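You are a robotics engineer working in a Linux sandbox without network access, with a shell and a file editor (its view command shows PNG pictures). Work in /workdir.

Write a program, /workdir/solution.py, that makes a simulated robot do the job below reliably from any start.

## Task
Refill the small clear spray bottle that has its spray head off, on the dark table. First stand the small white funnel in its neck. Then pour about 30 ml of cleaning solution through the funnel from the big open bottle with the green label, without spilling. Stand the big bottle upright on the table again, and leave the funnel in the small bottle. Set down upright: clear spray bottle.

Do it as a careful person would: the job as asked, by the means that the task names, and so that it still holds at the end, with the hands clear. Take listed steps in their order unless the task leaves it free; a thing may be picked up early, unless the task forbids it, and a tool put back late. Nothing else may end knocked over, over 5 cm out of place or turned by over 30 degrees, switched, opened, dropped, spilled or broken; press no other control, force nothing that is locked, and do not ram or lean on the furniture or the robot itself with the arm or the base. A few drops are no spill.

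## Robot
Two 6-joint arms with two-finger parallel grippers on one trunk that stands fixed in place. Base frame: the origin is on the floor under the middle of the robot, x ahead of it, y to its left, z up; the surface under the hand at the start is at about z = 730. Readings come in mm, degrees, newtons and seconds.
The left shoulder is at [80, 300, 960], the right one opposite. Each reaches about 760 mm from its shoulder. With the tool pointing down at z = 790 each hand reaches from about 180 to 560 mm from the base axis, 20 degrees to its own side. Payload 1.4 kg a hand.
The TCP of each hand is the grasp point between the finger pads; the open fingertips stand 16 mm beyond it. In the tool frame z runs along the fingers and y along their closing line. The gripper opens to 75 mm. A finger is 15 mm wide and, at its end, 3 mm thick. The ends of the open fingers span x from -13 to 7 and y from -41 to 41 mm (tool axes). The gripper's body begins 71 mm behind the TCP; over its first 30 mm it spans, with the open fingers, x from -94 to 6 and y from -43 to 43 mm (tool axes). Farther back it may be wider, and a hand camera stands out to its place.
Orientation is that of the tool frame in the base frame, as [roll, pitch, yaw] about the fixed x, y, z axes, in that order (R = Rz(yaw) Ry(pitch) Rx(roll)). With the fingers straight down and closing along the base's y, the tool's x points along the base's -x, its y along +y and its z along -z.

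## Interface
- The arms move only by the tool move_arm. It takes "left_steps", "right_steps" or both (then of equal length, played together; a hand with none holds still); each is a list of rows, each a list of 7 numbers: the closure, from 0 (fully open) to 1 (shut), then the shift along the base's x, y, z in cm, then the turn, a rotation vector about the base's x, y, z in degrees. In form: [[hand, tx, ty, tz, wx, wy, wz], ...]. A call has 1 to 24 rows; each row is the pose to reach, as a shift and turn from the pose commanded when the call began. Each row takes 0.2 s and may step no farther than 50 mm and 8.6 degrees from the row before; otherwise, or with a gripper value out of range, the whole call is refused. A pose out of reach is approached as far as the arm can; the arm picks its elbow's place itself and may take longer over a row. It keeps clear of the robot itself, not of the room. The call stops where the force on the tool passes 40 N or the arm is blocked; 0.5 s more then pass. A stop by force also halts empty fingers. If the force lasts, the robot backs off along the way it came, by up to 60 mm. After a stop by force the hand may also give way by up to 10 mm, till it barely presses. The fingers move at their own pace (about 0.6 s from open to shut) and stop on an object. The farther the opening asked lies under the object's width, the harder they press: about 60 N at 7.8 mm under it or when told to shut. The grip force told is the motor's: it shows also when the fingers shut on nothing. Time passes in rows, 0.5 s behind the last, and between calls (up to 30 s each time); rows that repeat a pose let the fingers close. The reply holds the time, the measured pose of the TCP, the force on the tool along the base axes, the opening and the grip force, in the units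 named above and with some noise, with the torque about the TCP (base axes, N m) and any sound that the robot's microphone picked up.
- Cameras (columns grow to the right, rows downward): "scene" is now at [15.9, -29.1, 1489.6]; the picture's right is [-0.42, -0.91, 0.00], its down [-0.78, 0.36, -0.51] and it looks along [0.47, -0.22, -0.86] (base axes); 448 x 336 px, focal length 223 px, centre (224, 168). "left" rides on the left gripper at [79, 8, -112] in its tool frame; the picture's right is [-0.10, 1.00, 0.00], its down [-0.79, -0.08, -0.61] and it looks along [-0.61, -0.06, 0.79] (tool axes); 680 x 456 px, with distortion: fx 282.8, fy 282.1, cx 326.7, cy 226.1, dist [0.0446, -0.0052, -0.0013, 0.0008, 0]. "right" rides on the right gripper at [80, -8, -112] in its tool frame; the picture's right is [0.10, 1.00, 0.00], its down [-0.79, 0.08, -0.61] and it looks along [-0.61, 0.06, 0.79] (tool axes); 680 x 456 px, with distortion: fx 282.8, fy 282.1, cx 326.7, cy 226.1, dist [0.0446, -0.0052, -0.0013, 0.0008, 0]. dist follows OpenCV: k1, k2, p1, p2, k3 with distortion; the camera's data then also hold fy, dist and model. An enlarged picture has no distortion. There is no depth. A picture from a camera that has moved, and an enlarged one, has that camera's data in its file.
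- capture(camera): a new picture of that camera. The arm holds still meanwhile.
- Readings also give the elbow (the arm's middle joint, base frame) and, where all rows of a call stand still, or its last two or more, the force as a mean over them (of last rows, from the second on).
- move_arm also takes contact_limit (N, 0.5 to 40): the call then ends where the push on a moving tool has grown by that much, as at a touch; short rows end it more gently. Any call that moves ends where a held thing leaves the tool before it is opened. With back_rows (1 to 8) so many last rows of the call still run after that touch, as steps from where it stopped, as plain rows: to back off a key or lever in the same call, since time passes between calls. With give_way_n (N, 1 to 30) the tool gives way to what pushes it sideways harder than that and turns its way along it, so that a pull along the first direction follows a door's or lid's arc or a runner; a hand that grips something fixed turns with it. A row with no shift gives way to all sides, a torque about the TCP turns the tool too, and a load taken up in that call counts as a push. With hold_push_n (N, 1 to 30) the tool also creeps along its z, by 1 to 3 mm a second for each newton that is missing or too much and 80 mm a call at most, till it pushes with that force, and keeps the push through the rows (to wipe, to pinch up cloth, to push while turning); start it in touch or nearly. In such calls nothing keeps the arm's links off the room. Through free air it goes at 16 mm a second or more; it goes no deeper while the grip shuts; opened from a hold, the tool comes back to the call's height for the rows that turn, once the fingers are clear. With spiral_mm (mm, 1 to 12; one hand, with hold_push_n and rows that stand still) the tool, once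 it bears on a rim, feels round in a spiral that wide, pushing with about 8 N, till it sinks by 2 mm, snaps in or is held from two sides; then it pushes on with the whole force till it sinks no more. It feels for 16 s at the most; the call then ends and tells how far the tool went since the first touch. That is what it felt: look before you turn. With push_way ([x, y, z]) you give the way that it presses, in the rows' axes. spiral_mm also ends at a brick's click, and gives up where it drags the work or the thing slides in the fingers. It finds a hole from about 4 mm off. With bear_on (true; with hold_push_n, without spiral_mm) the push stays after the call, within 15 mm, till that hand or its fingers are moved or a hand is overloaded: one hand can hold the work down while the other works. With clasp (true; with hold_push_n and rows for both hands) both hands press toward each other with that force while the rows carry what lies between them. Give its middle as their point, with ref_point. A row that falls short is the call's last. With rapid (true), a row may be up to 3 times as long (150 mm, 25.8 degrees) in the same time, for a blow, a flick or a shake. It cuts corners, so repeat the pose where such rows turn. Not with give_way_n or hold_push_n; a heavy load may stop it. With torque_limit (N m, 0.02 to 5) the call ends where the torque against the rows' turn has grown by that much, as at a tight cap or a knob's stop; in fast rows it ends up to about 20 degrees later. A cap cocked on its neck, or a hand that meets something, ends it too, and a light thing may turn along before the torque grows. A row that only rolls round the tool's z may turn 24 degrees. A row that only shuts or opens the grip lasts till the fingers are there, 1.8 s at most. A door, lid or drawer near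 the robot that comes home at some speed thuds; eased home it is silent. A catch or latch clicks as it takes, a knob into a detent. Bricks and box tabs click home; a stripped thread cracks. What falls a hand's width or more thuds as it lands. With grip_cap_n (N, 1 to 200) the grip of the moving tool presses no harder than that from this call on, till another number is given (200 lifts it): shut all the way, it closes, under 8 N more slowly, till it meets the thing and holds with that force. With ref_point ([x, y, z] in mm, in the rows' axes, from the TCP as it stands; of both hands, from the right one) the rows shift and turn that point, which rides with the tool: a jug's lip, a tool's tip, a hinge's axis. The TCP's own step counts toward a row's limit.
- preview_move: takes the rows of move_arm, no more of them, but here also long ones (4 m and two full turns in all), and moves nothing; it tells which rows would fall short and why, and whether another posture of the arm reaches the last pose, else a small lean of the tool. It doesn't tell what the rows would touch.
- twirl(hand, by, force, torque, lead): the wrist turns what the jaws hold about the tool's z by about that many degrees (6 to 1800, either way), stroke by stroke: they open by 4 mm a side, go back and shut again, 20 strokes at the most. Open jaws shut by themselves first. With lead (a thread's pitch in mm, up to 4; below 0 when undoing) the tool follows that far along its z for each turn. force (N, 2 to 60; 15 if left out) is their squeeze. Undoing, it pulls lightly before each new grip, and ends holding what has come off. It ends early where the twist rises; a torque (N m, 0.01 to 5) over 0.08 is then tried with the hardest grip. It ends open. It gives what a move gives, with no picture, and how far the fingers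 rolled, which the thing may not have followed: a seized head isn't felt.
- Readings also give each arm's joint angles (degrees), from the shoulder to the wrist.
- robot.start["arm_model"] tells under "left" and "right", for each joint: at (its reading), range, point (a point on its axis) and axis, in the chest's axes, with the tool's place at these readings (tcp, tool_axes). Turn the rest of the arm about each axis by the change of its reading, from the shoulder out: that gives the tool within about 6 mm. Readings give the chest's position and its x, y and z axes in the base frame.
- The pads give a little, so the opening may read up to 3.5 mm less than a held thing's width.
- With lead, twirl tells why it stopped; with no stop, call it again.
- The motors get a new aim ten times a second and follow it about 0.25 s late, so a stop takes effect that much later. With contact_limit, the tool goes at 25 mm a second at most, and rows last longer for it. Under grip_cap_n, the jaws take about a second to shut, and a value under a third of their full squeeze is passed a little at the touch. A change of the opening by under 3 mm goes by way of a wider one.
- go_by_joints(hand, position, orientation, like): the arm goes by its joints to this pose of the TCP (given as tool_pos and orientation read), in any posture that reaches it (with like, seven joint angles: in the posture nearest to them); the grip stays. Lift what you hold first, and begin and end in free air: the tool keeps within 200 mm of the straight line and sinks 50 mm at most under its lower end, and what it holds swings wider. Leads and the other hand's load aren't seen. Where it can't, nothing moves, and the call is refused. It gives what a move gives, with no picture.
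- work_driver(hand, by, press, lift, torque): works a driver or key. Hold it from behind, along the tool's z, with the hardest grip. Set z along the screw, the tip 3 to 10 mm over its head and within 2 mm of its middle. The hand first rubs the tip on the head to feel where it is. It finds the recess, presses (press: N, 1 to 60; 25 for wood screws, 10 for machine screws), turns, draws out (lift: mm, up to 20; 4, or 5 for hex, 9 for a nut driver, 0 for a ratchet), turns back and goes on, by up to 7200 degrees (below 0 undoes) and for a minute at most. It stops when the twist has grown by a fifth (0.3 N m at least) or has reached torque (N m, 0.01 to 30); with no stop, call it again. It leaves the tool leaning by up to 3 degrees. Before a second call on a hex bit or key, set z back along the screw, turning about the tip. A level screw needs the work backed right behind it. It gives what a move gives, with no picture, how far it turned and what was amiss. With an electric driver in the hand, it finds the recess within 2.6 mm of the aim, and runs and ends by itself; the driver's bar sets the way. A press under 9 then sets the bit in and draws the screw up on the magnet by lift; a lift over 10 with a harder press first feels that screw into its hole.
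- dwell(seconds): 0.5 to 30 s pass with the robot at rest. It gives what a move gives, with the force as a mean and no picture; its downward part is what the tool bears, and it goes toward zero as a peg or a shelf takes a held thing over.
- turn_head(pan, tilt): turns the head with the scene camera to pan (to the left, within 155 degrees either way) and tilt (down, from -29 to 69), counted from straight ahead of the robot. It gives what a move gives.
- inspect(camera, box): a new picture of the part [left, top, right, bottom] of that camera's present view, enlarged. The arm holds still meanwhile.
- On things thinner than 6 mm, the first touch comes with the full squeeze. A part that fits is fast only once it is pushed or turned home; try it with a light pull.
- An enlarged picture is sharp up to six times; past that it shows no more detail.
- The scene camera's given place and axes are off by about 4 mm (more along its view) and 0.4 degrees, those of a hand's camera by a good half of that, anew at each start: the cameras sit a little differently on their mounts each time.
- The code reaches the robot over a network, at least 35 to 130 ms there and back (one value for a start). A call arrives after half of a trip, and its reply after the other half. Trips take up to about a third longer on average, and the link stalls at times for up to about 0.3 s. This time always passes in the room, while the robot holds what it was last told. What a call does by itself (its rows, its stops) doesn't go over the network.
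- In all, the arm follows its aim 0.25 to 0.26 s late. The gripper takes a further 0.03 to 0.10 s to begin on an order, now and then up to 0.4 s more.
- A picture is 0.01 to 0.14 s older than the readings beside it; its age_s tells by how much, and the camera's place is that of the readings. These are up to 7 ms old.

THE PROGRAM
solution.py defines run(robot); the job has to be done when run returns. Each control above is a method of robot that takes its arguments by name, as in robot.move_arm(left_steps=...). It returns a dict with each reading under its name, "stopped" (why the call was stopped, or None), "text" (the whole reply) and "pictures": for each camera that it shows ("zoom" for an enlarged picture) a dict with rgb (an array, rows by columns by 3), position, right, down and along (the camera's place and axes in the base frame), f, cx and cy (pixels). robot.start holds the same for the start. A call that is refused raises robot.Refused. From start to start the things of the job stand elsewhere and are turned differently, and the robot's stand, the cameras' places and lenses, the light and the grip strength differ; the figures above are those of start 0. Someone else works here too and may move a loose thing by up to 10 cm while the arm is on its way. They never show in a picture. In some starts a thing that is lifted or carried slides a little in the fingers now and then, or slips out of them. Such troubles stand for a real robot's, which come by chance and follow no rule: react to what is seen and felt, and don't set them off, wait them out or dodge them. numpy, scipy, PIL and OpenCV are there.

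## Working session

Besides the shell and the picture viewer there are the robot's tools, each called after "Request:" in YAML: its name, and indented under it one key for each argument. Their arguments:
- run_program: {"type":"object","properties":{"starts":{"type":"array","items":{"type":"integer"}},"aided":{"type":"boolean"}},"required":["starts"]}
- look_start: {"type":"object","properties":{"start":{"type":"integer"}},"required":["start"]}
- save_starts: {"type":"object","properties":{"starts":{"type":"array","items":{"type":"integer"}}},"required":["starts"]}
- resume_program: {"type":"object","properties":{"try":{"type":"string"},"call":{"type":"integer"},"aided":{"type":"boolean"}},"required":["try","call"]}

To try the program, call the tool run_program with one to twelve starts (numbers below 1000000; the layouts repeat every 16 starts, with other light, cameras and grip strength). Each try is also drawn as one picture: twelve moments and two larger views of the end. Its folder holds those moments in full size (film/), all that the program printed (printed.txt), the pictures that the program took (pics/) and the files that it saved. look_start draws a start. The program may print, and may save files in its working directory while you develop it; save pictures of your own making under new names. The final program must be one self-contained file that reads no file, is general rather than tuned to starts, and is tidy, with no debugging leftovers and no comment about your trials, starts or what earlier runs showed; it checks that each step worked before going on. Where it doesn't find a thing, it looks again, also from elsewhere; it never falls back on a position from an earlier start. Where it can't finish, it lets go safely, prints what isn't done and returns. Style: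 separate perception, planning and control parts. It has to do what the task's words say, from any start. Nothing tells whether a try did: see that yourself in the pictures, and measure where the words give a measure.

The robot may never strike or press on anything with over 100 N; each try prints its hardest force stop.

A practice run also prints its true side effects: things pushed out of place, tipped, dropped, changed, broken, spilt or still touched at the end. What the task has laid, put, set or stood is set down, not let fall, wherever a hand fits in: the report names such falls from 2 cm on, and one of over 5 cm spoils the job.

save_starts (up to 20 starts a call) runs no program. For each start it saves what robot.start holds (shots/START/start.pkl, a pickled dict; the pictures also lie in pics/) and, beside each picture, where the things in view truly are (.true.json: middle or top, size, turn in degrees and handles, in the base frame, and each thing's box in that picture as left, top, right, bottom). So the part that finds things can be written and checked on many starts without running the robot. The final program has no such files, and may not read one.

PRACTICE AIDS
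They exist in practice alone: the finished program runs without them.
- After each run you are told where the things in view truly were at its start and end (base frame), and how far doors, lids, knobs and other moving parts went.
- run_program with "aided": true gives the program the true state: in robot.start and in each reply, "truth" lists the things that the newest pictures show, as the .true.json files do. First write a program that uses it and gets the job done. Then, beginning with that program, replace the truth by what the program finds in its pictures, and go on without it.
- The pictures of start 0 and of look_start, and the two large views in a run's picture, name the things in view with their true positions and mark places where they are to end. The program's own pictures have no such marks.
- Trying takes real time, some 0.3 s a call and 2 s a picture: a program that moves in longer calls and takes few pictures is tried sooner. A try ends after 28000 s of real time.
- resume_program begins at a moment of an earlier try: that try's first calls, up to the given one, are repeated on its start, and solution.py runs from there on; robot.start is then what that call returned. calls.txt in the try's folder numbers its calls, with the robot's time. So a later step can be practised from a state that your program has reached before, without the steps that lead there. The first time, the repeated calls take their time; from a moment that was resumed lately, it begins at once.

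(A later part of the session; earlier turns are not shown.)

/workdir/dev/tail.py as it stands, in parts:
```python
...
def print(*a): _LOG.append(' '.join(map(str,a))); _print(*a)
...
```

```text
truly, at the start (base frame, mm): small white funnel middle [362.0, 208.0, 760.0], turned 26.0 degrees; white-topped spray bottle middle [451.0, 3.0, 777.0], turned 51.0 degrees; solution bottle middle [476.0, 317.0, 808.0], turned 151.0 degrees; dark table top [253.0, 595.0, 730.0], turned -135.0 degrees; pink spray button middle [450.0, 124.0, 837.0], slid to -0.0 (shut 0.0, open 5.0); pink spray head middle [450.0, 124.0, 805.0], turned -95.0 degrees; purple spray button middle [485.0, 170.0, 837.0], slid to -0.0 (shut 0.0, open 5.0); white spray button middle [366.0, 41.0, 740.0], slid to -0.0 (shut 0.0, open 5.0); purple spray head middle [485.0, 170.0, 805.0], turned 15.0 degrees; white spray head middle [378.0, 70.0, 740.0], turned -22.0 degrees; dip tube of the white head middle [399.0, 117.0, 737.0], turned to 0.3 degrees (shut -32.0, open 32.0); pink-topped spray bottle middle [450.0, 124.0, 776.0], turned -95.0 degrees; dip tube of the pink head middle [451.0, 127.0, 756.0], turned to -0.1 degrees (shut -32.0, open 32.0); purple-topped spray bottle middle [485.0, 170.0, 776.0], turned 15.0 degrees; dip tube of the purple head middle [483.0, 166.0, 756.0], turned to -0.1 degrees (shut -32.0, open 32.0)
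truly, at the end (base frame, mm): small white funnel middle [451.0, 3.0, 828.0], turned 54.0 degrees; white-topped spray bottle middle [451.0, 3.0, 777.0], turned 51.0 degrees; solution bottle middle [460.0, 320.0, 808.0], turned 141.0 degrees; dark table top [253.0, 595.0, 730.0], turned -135.0 degrees; pink spray button middle [450.0, 124.0, 837.0], slid to -0.0 (shut 0.0, open 5.0); purple spray button middle [485.0, 170.0, 837.0], slid to -0.0 (shut 0.0, open 5.0); pink spray head middle [450.0, 124.0, 805.0], turned -95.0 degrees; purple spray head middle [485.0, 170.0, 805.0], turned 15.0 degrees; pink-topped spray bottle middle [450.0, 124.0, 776.0], turned -95.0 degrees; purple-topped spray bottle middle [485.0, 170.0, 776.0], turned 15.0 degrees; dip tube of the white head middle [399.0, 117.0, 737.0], turned to 0.3 degrees (shut -32.0, open 32.0); dip tube of the pink head middle [451.0, 127.0, 756.0], turned to -0.1 degrees (shut -32.0, open 32.0); dip tube of the purple head middle [483.0, 166.0, 756.0], turned to -0.1 degrees (shut -32.0, open 32.0)
truly, parts that move: pink spray button slides from 0 (shut) to 5 (open) mm: -0 at the start, -0 to -0 on the way, -0 at the end; purple spray button slides from 0 (shut) to 5 (open) mm: -0 at the start, -0 to -0 on the way, -0 at the end; white spray button slides from 0 (shut) to 5 (open) mm: -0 at the start, -0 to -0 on the way, -0 at the end; dip tube of the white head turns from -32 (shut) to 32 (open) degrees: 0.3 at the start, 0.3 to 0.3 on the way, 0.3 at the end; dip tube of the pink head turns from -32 (shut) to 32 (open) degrees: -0.1 at the start, -0.1 to -0.1 on the way, -0.1 at the end; dip tube of the purple head turns from -32 (shut) to 32 (open) degrees: -0.1 at the start, -0.1 to -0.1 on the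 way, -0.1 at the end; flip lid of the solution bottle turns from 0 (shut) to 150 (open) degrees: -0 at the start, -0 to -0 on the way, -0 at the end
Trouble: stopped in row 6 (left hand): the held thing left the tool; the commanded pose is now the measured one.
The solution bottle has slipped out of the fingers.
Done: the funnel stands in the spray bottle, which holds about 33 ml.

start 164: the program ran to its end; ended at 268 s after 197 calls; force stops 0; side effects: none; picture: runs/041_start164/film.png
truly, at the start (base frame, mm): small white funnel middle [348.0, -4.0, 760.0], turned 159.0 degrees; white-topped spray bottle middle [494.0, -319.0, 777.0], turned -149.0 degrees; solution bottle middle [787.0, -275.0, 808.0], turned -52.0 degrees; dark table top [600.0, 192.0, 730.0], turned -180.0 degrees; white spray button middle [420.0, -278.0, 740.0], slid to -0.0 (shut 0.0, open 5.0); pink spray button middle [533.0, -227.0, 837.0], slid to -0.0 (shut 0.0, open 5.0); white spray head middle [450.0, -268.0, 740.0], turned -70.0 degrees; pink spray head middle [533.0, -227.0, 805.0], turned -140.0 degrees; blue spray button middle [470.0, 550.0, 837.0], slid to -0.0 (shut 0.0, open 5.0); blue spray head middle [470.0, 550.0, 805.0], turned 0.0 degrees; dip tube of the white head middle [499.0, -254.0, 739.0], turned to 0.1 degrees (shut -32.0, open 32.0); pink-topped spray bottle middle [533.0, -227.0, 776.0], turned -140.0 degrees; purple spray button middle [589.0, -218.0, 837.0], slid to -0.0 (shut 0.0, open 5.0); purple spray head middle [589.0, -218.0, 805.0], turned -30.0 degrees; dip tube of the pink head middle [536.0, -225.0, 756.0], turned to -0.1 degrees (shut -32.0, open 32.0); blue-topped spray bottle middle [470.0, 550.0, 776.0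], turned 0.0 degrees
truly, at the end (base frame, mm): small white funnel middle [494.0, -319.0, 828.0], turned 115.0 degrees; white-topped spray bottle middle [494.0, -319.0, 777.0], turned -149.0 degrees; solution bottle middle [790.0, -274.0, 808.0], turned -51.0 degrees; dark table top [600.0, 192.0, 730.0], turned -180.0 degrees; white spray button middle [420.0, -278.0, 740.0], slid to -0.0 (shut 0.0, open 5.0); pink spray button middle [533.0, -227.0, 837.0], slid to -0.0 (shut 0.0, open 5.0); white spray head middle [450.0, -268.0, 740.0], turned -70.0 degrees; pink spray head middle [533.0, -227.0, 805.0], turned -140.0 degrees; blue spray button middle [470.0, 550.0, 837.0], slid to -0.0 (shut 0.0, open 5.0); blue spray head middle [470.0, 550.0, 805.0], turned 0.0 degrees
truly, parts that move: white spray button slides from 0 (shut) to 5 (open) mm: -0 at the start, -0 to -0 on the way, -0 at the end; pink spray button slides from 0 (shut) to 5 (open) mm: -0 at the start, -0 to -0 on the way, -0 at the end; blue spray button slides from 0 (shut) to 5 (open) mm: -0 at the start, -0 to -0 on the way, -0 at the end; dip tube of the white head turns from -32 (shut) to 32 (open) degrees: 0.1 at the start, 0.1 to 0.1 on the way, 0.1 at the end; purple spray button slides from 0 (shut) to 5 (open) mm: -0 at the start, -0 to -0 on the way, -0 at the end; dip tube of the pink head turns from -32 (shut) to 32 (open) degrees: -0.1 at the start, -0.1 to -0.1 on the way, -0.1 at the end; dip tube of the purple head turns from -32 (shut) to 32 (open) degrees: -0.1 at the start, -0.1 to -0.1 on the way, -0.1 at the end; flip lid of the solution bottle turns from 0 (shut) to 150 (open) degrees: -0 at the start, -0 to -0 on the way, -0 at the end
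Done: the funnel stands in the spray bottle, which holds about 27 ml.

start 165: the program ran to its end; ended at 387 s after 235 calls; force stops 0; side effects: none; picture: runs/041_start165/film.png
truly, at the start (base frame, mm): small white funnel middle [404.0, -175.0, 760.0], turned 34.0 degrees; white-topped spray bottle middle [468.0, -337.0, 777.0], turned -93.0 degrees; solution bottle middle [686.0, -351.0, 808.0], turned 37.0 degrees; dark table top [600.0, 192.0, 730.0], turned 180.0 degrees; pink spray button middle [452.0, -281.0, 837.0], slid to -0.0 (shut 0.0, open 5.0); pink spray head middle [452.0, -281.0, 805.0], turned -140.0 degrees; white spray button middle [319.0, -287.0, 740.0], slid to -0.0 (shut 0.0, open 5.0); white spray head middle [347.0, -273.0, 740.0], turned 116.0 degrees; purple spray button middle [509.0, -273.0, 837.0], slid to -0.0 (shut 0.0, open 5.0); purple spray head middle [509.0, -273.0, 805.0], turned -30.0 degrees; pink-topped spray bottle middle [452.0, -281.0, 776.0], turned -140.0 degrees; dip tube of the white head middle [393.0, -251.0, 736.0], turned to 0.1 degrees (shut -32.0, open 32.0); dip tube of the pink head middle [455.0, -279.0, 756.0], turned to -0.1 degrees (shut -32.0, open 32.0); blue spray button middle [470.0, 550.0, 837.0], slid to -0.0 (shut 0.0, open 5.0); purple-topped spray bottle middle [509.0, -273.0, 776.0], turned -30.0 degrees; dip tube of the purple head middle [505.0, -275.0, 756.0], turned to -0.1 degrees (shut -32.0, open 32.0)
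truly, at the end (base frame, mm): small white funnel middle [468.0, -337.0, 828.0], turned -152.0 degrees; white-topped spray bottle middle [468.0, -337.0, 777.0], turned -93.0 degrees; solution bottle middle [683.0, -351.0, 808.0], turned 35.0 degrees; dark table top [600.0, 192.0, 730.0], turned 180.0 degrees; pink spray button middle [452.0, -281.0, 837.0], slid to -0.0 (shut 0.0, open 5.0); pink spray head middle [452.0, -281.0, 805.0], turned -140.0 degrees; white spray head middle [347.0, -273.0, 740.0], turned 116.0 degrees; purple spray button middle [509.0, -273.0, 837.0], slid to -0.0 (shut 0.0, open 5.0); purple spray head middle [509.0, -273.0, 805.0], turned -30.0 degrees; dip tube of the white head middle [393.0, -251.0, 736.0], turned to 0.1 degrees (shut -32.0, open 32.0); pink-topped spray bottle middle [452.0, -281.0, 776.0], turned -140.0 degrees; dip tube of the pink head middle [455.0, -279.0, 756.0], turned to -0.1 degrees (shut -32.0, open 32.0); purple-topped spray bottle middle [509.0, -273.0, 776.0], turned -30.0 degrees; blue spray button middle [470.0, 550.0, 837.0], slid to -0.0 (shut 0.0, open 5.0); dip tube of the purple head middle [505.0, -275.0, 756.0], turned to -0.1 degrees (shut -32.0, open 32.0); blue spray head middle [470.0, 550.0, 805.0], turned 0.0 degrees
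truly, parts that move: pink spray button slides from 0 (shut) to 5 (open) mm: -0 at the start, -0 to -0 on the way, -0 at the end; white spray button slides from 0 (shut) to 5 (open) mm: -0 at the start, -0 to -0 on the way, -0 at the end; purple spray button slides from 0 (shut) to 5 (open) mm: -0 at the start, -0 to -0 on the way, -0 at the end; dip tube of the white head turns from -32 (shut) to 32 (open) degrees: 0.1 at the start, 0.1 to 0.1 on the way, 0.1 at the end; dip tube of the pink head turns from -32 (shut) to 32 (open) degrees: -0.1 at the start, -0.1 to -0.1 on the way, -0.1 at the end; blue spray button slides from 0 (shut) to 5 (open) mm: -0 at the start, -0 to -0 on the way, -0 at the end; dip tube of the purple head turns from -32 (shut) to 32 (open) degrees: -0.1 at the start, -0.1 to -0.1 on the way, -0.1 at the end; flip lid of the solution bottle turns from 0 (shut) to 150 (open) degrees: -0 at the start, -0 to -0 on the way, -0 at the end
Trouble: the funnel isn't where it was.
Done: the funnel stands in the spray bottle, which holds about 30 ml.

start 166: the program ran to its end; ended at 246 s after 174 calls; force stops 0; side effects: none; picture: runs/041_start166/film.png
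truly, at the start (base frame, mm): small white funnel middle [288.0, -67.0, 760.0], turned -94.0 degrees; white-topped spray bottle middle [242.0, -213.0, 777.0], turned -39.0 degrees; solution bottle middle [680.0, -210.0, 808.0], turned -148.0 degrees; dark table top [600.0, 292.0, 730.0], turned -180.0 degrees; pink spray button middle [423.0, -181.0, 837.0], slid to -0.0 (shut 0.0, open 5.0); pink spray head middle [423.0, -181.0, 805.0], turned -140.0 degrees; purple spray button middle [480.0, -173.0, 837.0], slid to -0.0 (shut 0.0, open 5.0); pink-topped spray bottle middle [423.0, -181.0, 776.0], turned -140.0 degrees; purple spray head middle [480.0, -173.0, 805.0], turned -30.0 degrees; dip tube of the pink head middle [426.0, -179.0, 756.0], turned to -0.1 degrees (shut -32.0, open 32.0); white spray head middle [149.0, -130.0, 740.0], turned -60.0 degrees; white spray button middle [176.0, -115.0, 740.0], slid to -0.0 (shut 0.0, open 5.0); purple-topped spray bottle middle [480.0, -173.0, 776.0], turned -30.0 degrees; dip tube of the purple head middle [476.0, -174.0, 756.0], turned to -0.1 degrees (shut -32.0, open 32.0); blue spray button middle [470.0, 650.0, 837.0], slid to -0.0 (shut 0.0, open 5.0); blue spray head middle [470.0, 650.0, 805.0], turned 0.0 degrees
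truly, at the end (base frame, mm): small white funnel middle [242.0, -213.0, 828.0], turned -168.0 degrees; white-topped spray bottle middle [242.0, -213.0, 777.0], turned -39.0 degrees; solution bottle middle [683.0, -211.0, 808.0], turned -149.0 degrees; dark table top [600.0, 292.0, 730.0], turned -180.0 degrees; pink spray button middle [423.0, -181.0, 837.0], slid to -0.0 (shut 0.0, open 5.0); pink spray head middle [423.0, -181.0, 805.0], turned -140.0 degrees; purple spray button middle [480.0, -173.0, 837.0], slid to -0.0 (shut 0.0, open 5.0); purple spray head middle [480.0, -173.0, 805.0], turned -30.0 degrees; pink-topped spray bottle middle [423.0, -181.0, 776.0], turned -140.0 degrees; dip tube of the pink head middle [426.0, -179.0, 756.0], turned to -0.1 degrees (shut -32.0, open 32.0); purple-topped spray bottle middle [480.0, -173.0, 776.0], turned -30.0 degrees; dip tube of the purple head middle [476.0, -174.0, 756.0], turned to -0.1 degrees (shut -32.0, open 32.0)
truly, parts that move: pink spray button slides from 0 (shut) to 5 (open) mm: -0 at the start, -0 to -0 on the way, -0 at the end; purple spray button slides from 0 (shut) to 5 (open) mm: -0 at the start, -0 to -0 on the way, -0 at the end; dip tube of the pink head turns from -32 (shut) to 32 (open) degrees: -0.1 at the start, -0.1 to -0.1 on the way, -0.1 at the end; white spray button slides from 0 (shut) to 5 (open) mm: -0 at the start, -0 to -0 on the way, -0 at the end; dip tube of the purple head turns from -32 (shut) to 32 (open) degrees: -0.1 at the start, -0.1 to -0.1 on the way, -0.1 at the end; blue spray button slides from 0 (shut) to 5 (open) mm: -0 at the start, -0 to -0 on the way, -0 at the end; flip lid of the solution bottle turns from 0 (shut) to 150 (open) degrees: -0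 at the start, -0 to -0 on the way, -0 at the end
Done: the funnel stands in the spray bottle, which holds about 28 ml.

start 167: the program ran to its end; ended at 246 s after 164 calls; force stops 0; side effects: none; picture: runs/041_start167/film.png
truly, at the start (base frame, mm): small white funnel middle [263.0, 68.0, 760.0], turned 57.0 degrees; white-topped spray bottle middle [399.0, -62.0, 777.0], turned 127.0 degrees; solution bottle middle [675.0, -236.0, 808.0], turned -28.0 degrees; dark table top [650.0, 242.0, 730.0], turned 180.0 degrees; pink spray button middle [464.0, -231.0, 837.0], slid to -0.0 (shut 0.0, open 5.0); pink spray head middle [464.0, -231.0, 805.0], turned -140.0 degrees; blue spray button middle [520.0, 600.0, 837.0], slid to -0.0 (shut 0.0, open 5.0); blue spray head middle [520.0, 600.0, 805.0], turned 0.0 degrees; blue-topped spray bottle middle [520.0, 600.0, 776.0], turned 0.0 degrees; purple spray button middle [521.0, -223.0, 837.0], slid to -0.0 (shut 0.0, open 5.0); pink-topped spray bottle middle [464.0, -231.0, 776.0], turned -140.0 degrees; white spray button middle [365.0, -319.0, 740.0], slid to -0.0 (shut 0.0, open 5.0); purple spray head middle [521.0, -223.0, 805.0], turned -30.0 degrees; white spray head middle [396.0, -312.0, 740.0], turned -77.0 degrees; green spray button middle [630.0, 620.0, 839.0], slid to -0.0 (shut 0.0, open 5.0); purple-topped spray bottle middle [521.0, -223.0, 776.0], turned -30.0 degrees
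truly, at the end (base frame, mm): small white funnel middle [399.0, -62.0, 828.0], turned 12.0 degrees; white-topped spray bottle middle [399.0, -62.0, 777.0], turned 127.0 degrees; solution bottle middle [677.0, -235.0, 808.0], turned -28.0 degrees; dark table top [650.0, 242.0, 730.0], turned 180.0 degrees; pink spray button middle [464.0, -231.0, 837.0], slid to -0.0 (shut 0.0, open 5.0); pink spray head middle [464.0, -231.0, 805.0], turned -140.0 degrees; white spray button middle [365.0, -319.0, 740.0], slid to -0.0 (shut 0.0, open 5.0); white spray head middle [396.0, -312.0, 740.0], turned -77.0 degrees; purple spray button middle [521.0, -223.0, 837.0], slid to -0.0 (shut 0.0, open 5.0); pink-topped spray bottle middle [464.0, -231.0, 776.0], turned -140.0 degrees; purple spray head middle [521.0, -223.0, 805.0], turned -30.0 degrees; dip tube of the white head middle [445.0, -300.0, 744.0], turned to -0.3 degrees (shut -32.0, open 32.0); dip tube of the pink head middle [467.0, -229.0, 756.0], turned to -0.1 degrees (shut -32.0, open 32.0); purple-topped spray bottle middle [521.0, -223.0, 776.0], turned -30.0 degrees
truly, parts that move: pink spray button slides from 0 (shut) to 5 (open) mm: -0 at the start, -0 to -0 on the way, -0 at the end; blue spray button slides from 0 (shut) to 5 (open) mm: -0 at the start, -0 to -0 on the way, -0 at the end; purple spray button slides from 0 (shut) to 5 (open) mm: -0 at the start, -0 to -0 on the way, -0 at the end; white spray button slides from 0 (shut) to 5 (open) mm: -0 at the start, -0 to -0 on the way, -0 at the end; green spray button slides from 0 (shut) to 5 (open) mm: -0 at the start, -0 to -0 on the way, -0 at the end; dip tube of the purple head turns from -32 (shut) to 32 (open) degrees: -0.1 at the start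, -0.1 to -0.1 on the way, -0.1 at the end; dip tube of the pink head turns from -32 (shut) to 32 (open) degrees: -0.1 at the start, -0.1 to -0.1 on the way, -0.1 at the end; dip tube of the white head turns from -32 (shut) to 32 (open) degrees: -0.3 at the start, -0.3 to -0.3 on the way, -0.3 at the end
Done: the funnel stands in the spray bottle, which holds about 30 ml.

start 168: the program ran to its end; ended at 256 s after 171 calls; force stops 0; side effects: none; picture: runs/041_start168/film.png
truly, at the start (base frame, mm): small white funnel middle [262.0, 12.0, 760.0], turned 65.0 degrees; white-topped spray bottle middle [416.0, -78.0, 777.0], turned 13.0 degrees; solution bottle middle [683.0, -223.0, 808.0], turned 38.0 degrees; dark table top [600.0, 292.0, 730.0], turned 180.0 degrees; pink spray button middle [533.0, -146.0, 837.0], slid to -0.0 (shut 0.0, open 5.0); white spray button middle [427.0, -220.0, 741.0], slid to -0.0 (shut 0.0, open 5.0); pink spray head middle [533.0, -146.0, 805.0], turned -140.0 degrees; white spray head middle [458.0, -214.0, 740.0], turned 102.0 degrees; pink-topped spray bottle middle [533.0, -146.0, 776.0], turned -140.0 degrees; purple spray button middle [589.0, -137.0, 837.0], slid to -0.0 (shut 0.0, open 5.0); dip tube of the white head middle [507.0, -200.0, 736.0], turned to 0.2 degrees (shut -32.0, open 32.0); dip tube of the pink head middle [536.0, -144.0, 756.0], turned to -0.1 degrees (shut -32.0, open 32.0); purple spray head middle [589.0, -137.0, 805.0], turned -30.0 degrees; blue spray button middle [470.0, 650.0, 837.0], slid to -0.0 (shut 0.0, open 5.0); blue spray head middle [470.0, 650.0, 805.0], turned 0.0 degrees; purple-topped spray bottle middle [589.0, -137.0, 776.0], turned -30.0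 degrees
truly, at the end (base frame, mm): small white funnel middle [416.0, -78.0, 828.0], turned 19.0 degrees; white-topped spray bottle middle [416.0, -78.0, 777.0], turned 13.0 degrees; solution bottle middle [685.0, -223.0, 808.0], turned 38.0 degrees; dark table top [600.0, 292.0, 730.0], turned 180.0 degrees; white spray button middle [427.0, -220.0, 741.0], slid to -0.0 (shut 0.0, open 5.0); white spray head middle [458.0, -214.0, 740.0], turned 102.0 degrees; pink spray button middle [533.0, -146.0, 837.0], slid to -0.0 (shut 0.0, open 5.0); pink spray head middle [533.0, -146.0, 805.0], turned -140.0 degrees
truly, parts that move: pink spray button slides from 0 (shut) to 5 (open) mm: -0 at the start, -0 to -0 on the way, -0 at the end; white spray button slides from 0 (shut) to 5 (open) mm: -0 at the start, -0 to -0 on the way, -0 at the end; purple spray button slides from 0 (shut) to 5 (open) mm: -0 at the start, -0 to -0 on the way, -0 at the end; dip tube of the white head turns from -32 (shut) to 32 (open) degrees: 0.2 at the start, 0.2 to 0.2 on the way, 0.2 at the end; dip tube of the pink head turns from -32 (shut) to 32 (open) degrees: -0.1 at the start, -0.1 to -0.1 on the way, -0.1 at the end; blue spray button slides from 0 (shut) to 5 (open) mm: -0 at the start, -0 to -0 on the way, -0 at the end; dip tube of the purple head turns from -32 (shut) to 32 (open) degrees: -0.1 at the start, -0.1 to -0.1 on the way, -0.1 at the end; flip lid of the solution bottle turns from 0 (shut) to 150 (open) degrees: -0 at the start, -0 to -0 on the way, -0 at the end
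Done: the funnel stands in the spray bottle, which holds about 30 ml.

start 169: the program ran to its end; ended at 376 s after 223 calls; force stops 0; side effects: none; picture: runs/041_start169/film.png
truly, at the start (base frame, mm): small white funnel middle [203.0, -4.0, 760.0], turned 0.0 degrees; white-topped spray bottle middle [481.0, -194.0, 777.0], turned 99.0 degrees; solution bottle middle [693.0, -333.0, 808.0], turned 118.0 degrees; dark table top [600.0, 192.0, 730.0], turned 180.0 degrees; pink spray button middle [449.0, -281.0, 837.0], slid to -0.0 (shut 0.0, open 5.0); pink spray head middle [449.0, -281.0, 805.0], turned -140.0 degrees; purple spray button middle [506.0, -273.0, 837.0], slid to -0.0 (shut 0.0, open 5.0); white spray button middle [316.0, -287.0, 740.0], slid to -0.0 (shut 0.0, open 5.0); white spray head middle [344.0, -273.0, 740.0], turned 116.0 degrees; purple spray head middle [506.0, -273.0, 805.0], turned -30.0 degrees; pink-topped spray bottle middle [449.0, -281.0, 776.0], turned -140.0 degrees; dip tube of the white head middle [390.0, -251.0, 736.0], turned to 0.1 degrees (shut -32.0, open 32.0); dip tube of the pink head middle [452.0, -279.0, 756.0], turned to -0.1 degrees (shut -32.0, open 32.0); purple-topped spray bottle middle [506.0, -273.0, 776.0], turned -30.0 degrees; dip tube of the purple head middle [502.0, -275.0, 756.0], turned to -0.1 degrees (shut -32.0, open 32.0); blue spray button middle [470.0, 550.0, 837.0], slid to -0.0 (shut 0.0, open 5.0)
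truly, at the end (base frame, mm): small white funnel middle [481.0, -194.0, 828.0], turned -90.0 degrees; white-topped spray bottle middle [481.0, -194.0, 777.0], turned 99.0 degrees; solution bottle middle [696.0, -331.0, 808.0], turned 118.0 degrees; dark table top [600.0, 192.0, 730.0], turned 180.0 degrees; pink spray button middle [449.0, -281.0, 837.0], slid to -0.0 (shut 0.0, open 5.0); pink spray head middle [449.0, -281.0, 805.0], turned -140.0 degrees; white spray button middle [316.0, -287.0, 740.0], slid to -0.0 (shut 0.0, open 5.0); white spray head middle [344.0, -273.0, 740.0], turned 116.0 degrees; purple spray button middle [506.0, -273.0, 837.0], slid to -0.0 (shut 0.0, open 5.0); purple spray head middle [506.0, -273.0, 805.0], turned -30.0 degrees; dip tube of the white head middle [390.0, -251.0, 736.0], turned to 0.1 degrees (shut -32.0, open 32.0); pink-topped spray bottle middle [449.0, -281.0, 776.0], turned -140.0 degrees; dip tube of the pink head middle [452.0, -279.0, 756.0], turned to -0.1 degrees (shut -32.0, open 32.0); purple-topped spray bottle middle [506.0, -273.0, 776.0], turned -30.0 degrees; dip tube of the purple head middle [502.0, -275.0, 756.0], turned to -0.1 degrees (shut -32.0, open 32.0); blue spray button middle [470.0, 550.0, 837.0], slid to -0.0 (shut 0.0, open 5.0)
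truly, parts that move: pink spray button slides from 0 (shut) to 5 (open) mm: -0 at the start, -0 to -0 on the way, -0 at the end; purple spray button slides from 0 (shut) to 5 (open) mm: -0 at the start, -0 to -0 on the way, -0 at the end; white spray button slides from 0 (shut) to 5 (open) mm: -0 at the start, -0 to -0 on the way, -0 at the end; dip tube of the white head turns from -32 (shut) to 32 (open) degrees: 0.1 at the start, 0.1 to 0.1 on the way, 0.1 at the end; dip tube of the pink head turns from -32 (shut) to 32 (open) degrees: -0.1 at the start, -0.1 to -0.1 on the way, -0.1 at the end; dip tube of the purple head turns from -32 (shut) to 32 (open) degrees: -0.1 at the start, -0.1 to -0.1 on the way, -0.1 at the end; blue spray button slides from 0 (shut) to 5 (open) mm: -0 at the start, -0 to -0 on the way, -0 at the end; flip lid of the solution bottle turns from 0 (shut) to 150 (open) degrees: -0 at the start, -0 to -0 on the way, -0 at the end
Trouble: the funnel isn't where it was.
Done: the funnel stands in the spray bottle, which holds about 28 ml.

start 170: the program ran to its end; ended at 319 s after 216 calls; force stops 0; side effects: none; picture: runs/041_start170/film.png
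truly, at the start (base frame, mm): small white funnel middle [529.0, -3.0, 760.0], turned -111.0 degrees; white-topped spray bottle middle [537.0, -253.0, 777.0], turned -132.0 degrees; solution bottle middle [701.0, -279.0, 808.0], turned -96.0 degrees; dark table top [600.0, 292.0, 730.0], turned 180.0 degrees; white spray button middle [504.0, -234.0, 740.0], slid to -0.0 (shut 0.0, open 5.0); white spray head middle [533.0, -222.0, 740.0], turned -68.0 degrees; pink spray button middle [617.0, -181.0, 837.0], slid to -0.0 (shut 0.0, open 5.0); pink spray head middle [617.0, -181.0, 805.0], turned -140.0 degrees; blue spray button middle [470.0, 650.0, 837.0], slid to -0.0 (shut 0.0, open 5.0); blue spray head middle [470.0, 650.0, 805.0], turned 0.0 degrees; dip tube of the white head middle [581.0, -206.0, 737.0], turned to 0.3 degrees (shut -32.0, open 32.0)
truly, at the end (base frame, mm): small white funnel middle [537.0, -253.0, 828.0], turned -12.0 degrees; white-topped spray bottle middle [537.0, -253.0, 777.0], turned -132.0 degrees; solution bottle middle [706.0, -278.0, 808.0], turned -88.0 degrees; dark table top [600.0, 292.0, 730.0], turned 180.0 degrees
truly, parts that move: white spray button slides from 0 (shut) to 5 (open) mm: -0 at the start, -0 to -0 on the way, -0 at the end; pink spray button slides from 0 (shut) to 5 (open) mm: -0 at the start, -0 to -0 on the way, -0 at the end; blue spray button slides from 0 (shut) to 5 (open) mm: -0 at the start, -0 to -0 on the way, -0 at the end; dip tube of the white head turns from -32 (shut) to 32 (open) degrees: 0.3 at the start, 0.3 to 0.3 on the way, 0.3 at the end; purple spray button slides from 0 (shut) to 5 (open) mm: -0 at the start, -0 to -0 on the way, -0 at the end; dip tube of the pink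 head turns from -32 (shut) to 32 (open) degrees: -0.1 at the start, -0.1 to -0.1 on the way, -0.1 at the end; dip tube of the purple head turns from -32 (shut) to 32 (open) degrees: -0.1 at the start, -0.1 to -0.1 on the way, -0.1 at the end; flip lid of the solution bottle turns from 0 (shut) to 150 (open) degrees: -0 at the start, -0 to -0 on the way, -0 at the end
Trouble: the funnel isn't where it was.
Done: the funnel stands in the spray bottle, which holds about 30 ml.

start 171: the program ran to its end; ended at 267 s after 183 calls; force stops 0; side effects: none; picture: runs/041_start171/film.png
truly, at the start (base frame, mm): small white funnel middle [588.0, 36.0, 760.0], turned -113.0 degrees; white-topped spray bottle middle [564.0, -82.0, 777.0], turned 0.0 degrees; solution bottle middle [753.0, -231.0, 808.0], turned 94.0 degrees; dark table top [600.0, 242.0, 730.0], turned -180.0 degrees; blue-topped spray bottle middle [470.0, 600.0, 776.0], turned 0.0 degrees; folded duster middle [698.0, 435.0, 741.0]; green spray head middle [580.0, 620.0, 807.0], turned -120.0 degrees; green-topped spray bottle middle [580.0, 620.0, 777.0], turned -120.0 degrees; dip tube of the green head middle [579.0, 616.0, 756.0], turned to -0.1 degrees (shut -32.0, open 32.0); pink spray button middle [625.0, -231.0, 837.0], slid to -0.0 (shut 0.0, open 5.0)
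truly, at the end (base frame, mm): small white funnel middle [564.0, -82.0, 828.0], turned -117.0 degrees; white-topped spray bottle middle [564.0, -82.0, 777.0], turned 0.0 degrees; solution bottle middle [755.0, -229.0, 808.0], turned 96.0 degrees; dark table top [600.0, 242.0, 730.0], turned -180.0 degrees
truly, parts that move: dip tube of the green head turns from -32 (shut) to 32 (open) degrees: -0.1 at the start, -0.1 to -0.1 on the way, -0.1 at the end; pink spray button slides from 0 (shut) to 5 (open) mm: -0 at the start, -0 to -0 on the way, -0 at the end; flip lid of the solution bottle turns from 0 (shut) to 150 (open) degrees: -0 at the start, -0 to -0 on the way, -0 at the end; purple spray button slides from 0 (shut) to 5 (open) mm: -0 at the start, -0 to -0 on the way, -0 at the end; dip tube of the pink head turns from -32 (shut) to 32 (open) degrees: -0.1 at the start, -0.1 to -0.1 on the way, -0.1 at the end; dip tube of the purple head turns from -32 (shut) to 32 (open) degrees: -0.1 at the start, -0.1 to -0.1 on the way, -0.1 at the end; dip tube of the white head turns from -32 (shut) to 32 (open) degrees: -0.1 at the start, -0.1 to -0.1 on the way, -0.1 at the end; white spray button slides from 0 (shut) to 5 (open) mm: -0 at the start, -0 to -0 on the way, -0 at the end
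Done: the funnel stands in the spray bottle, which holds about 30 ml.
```

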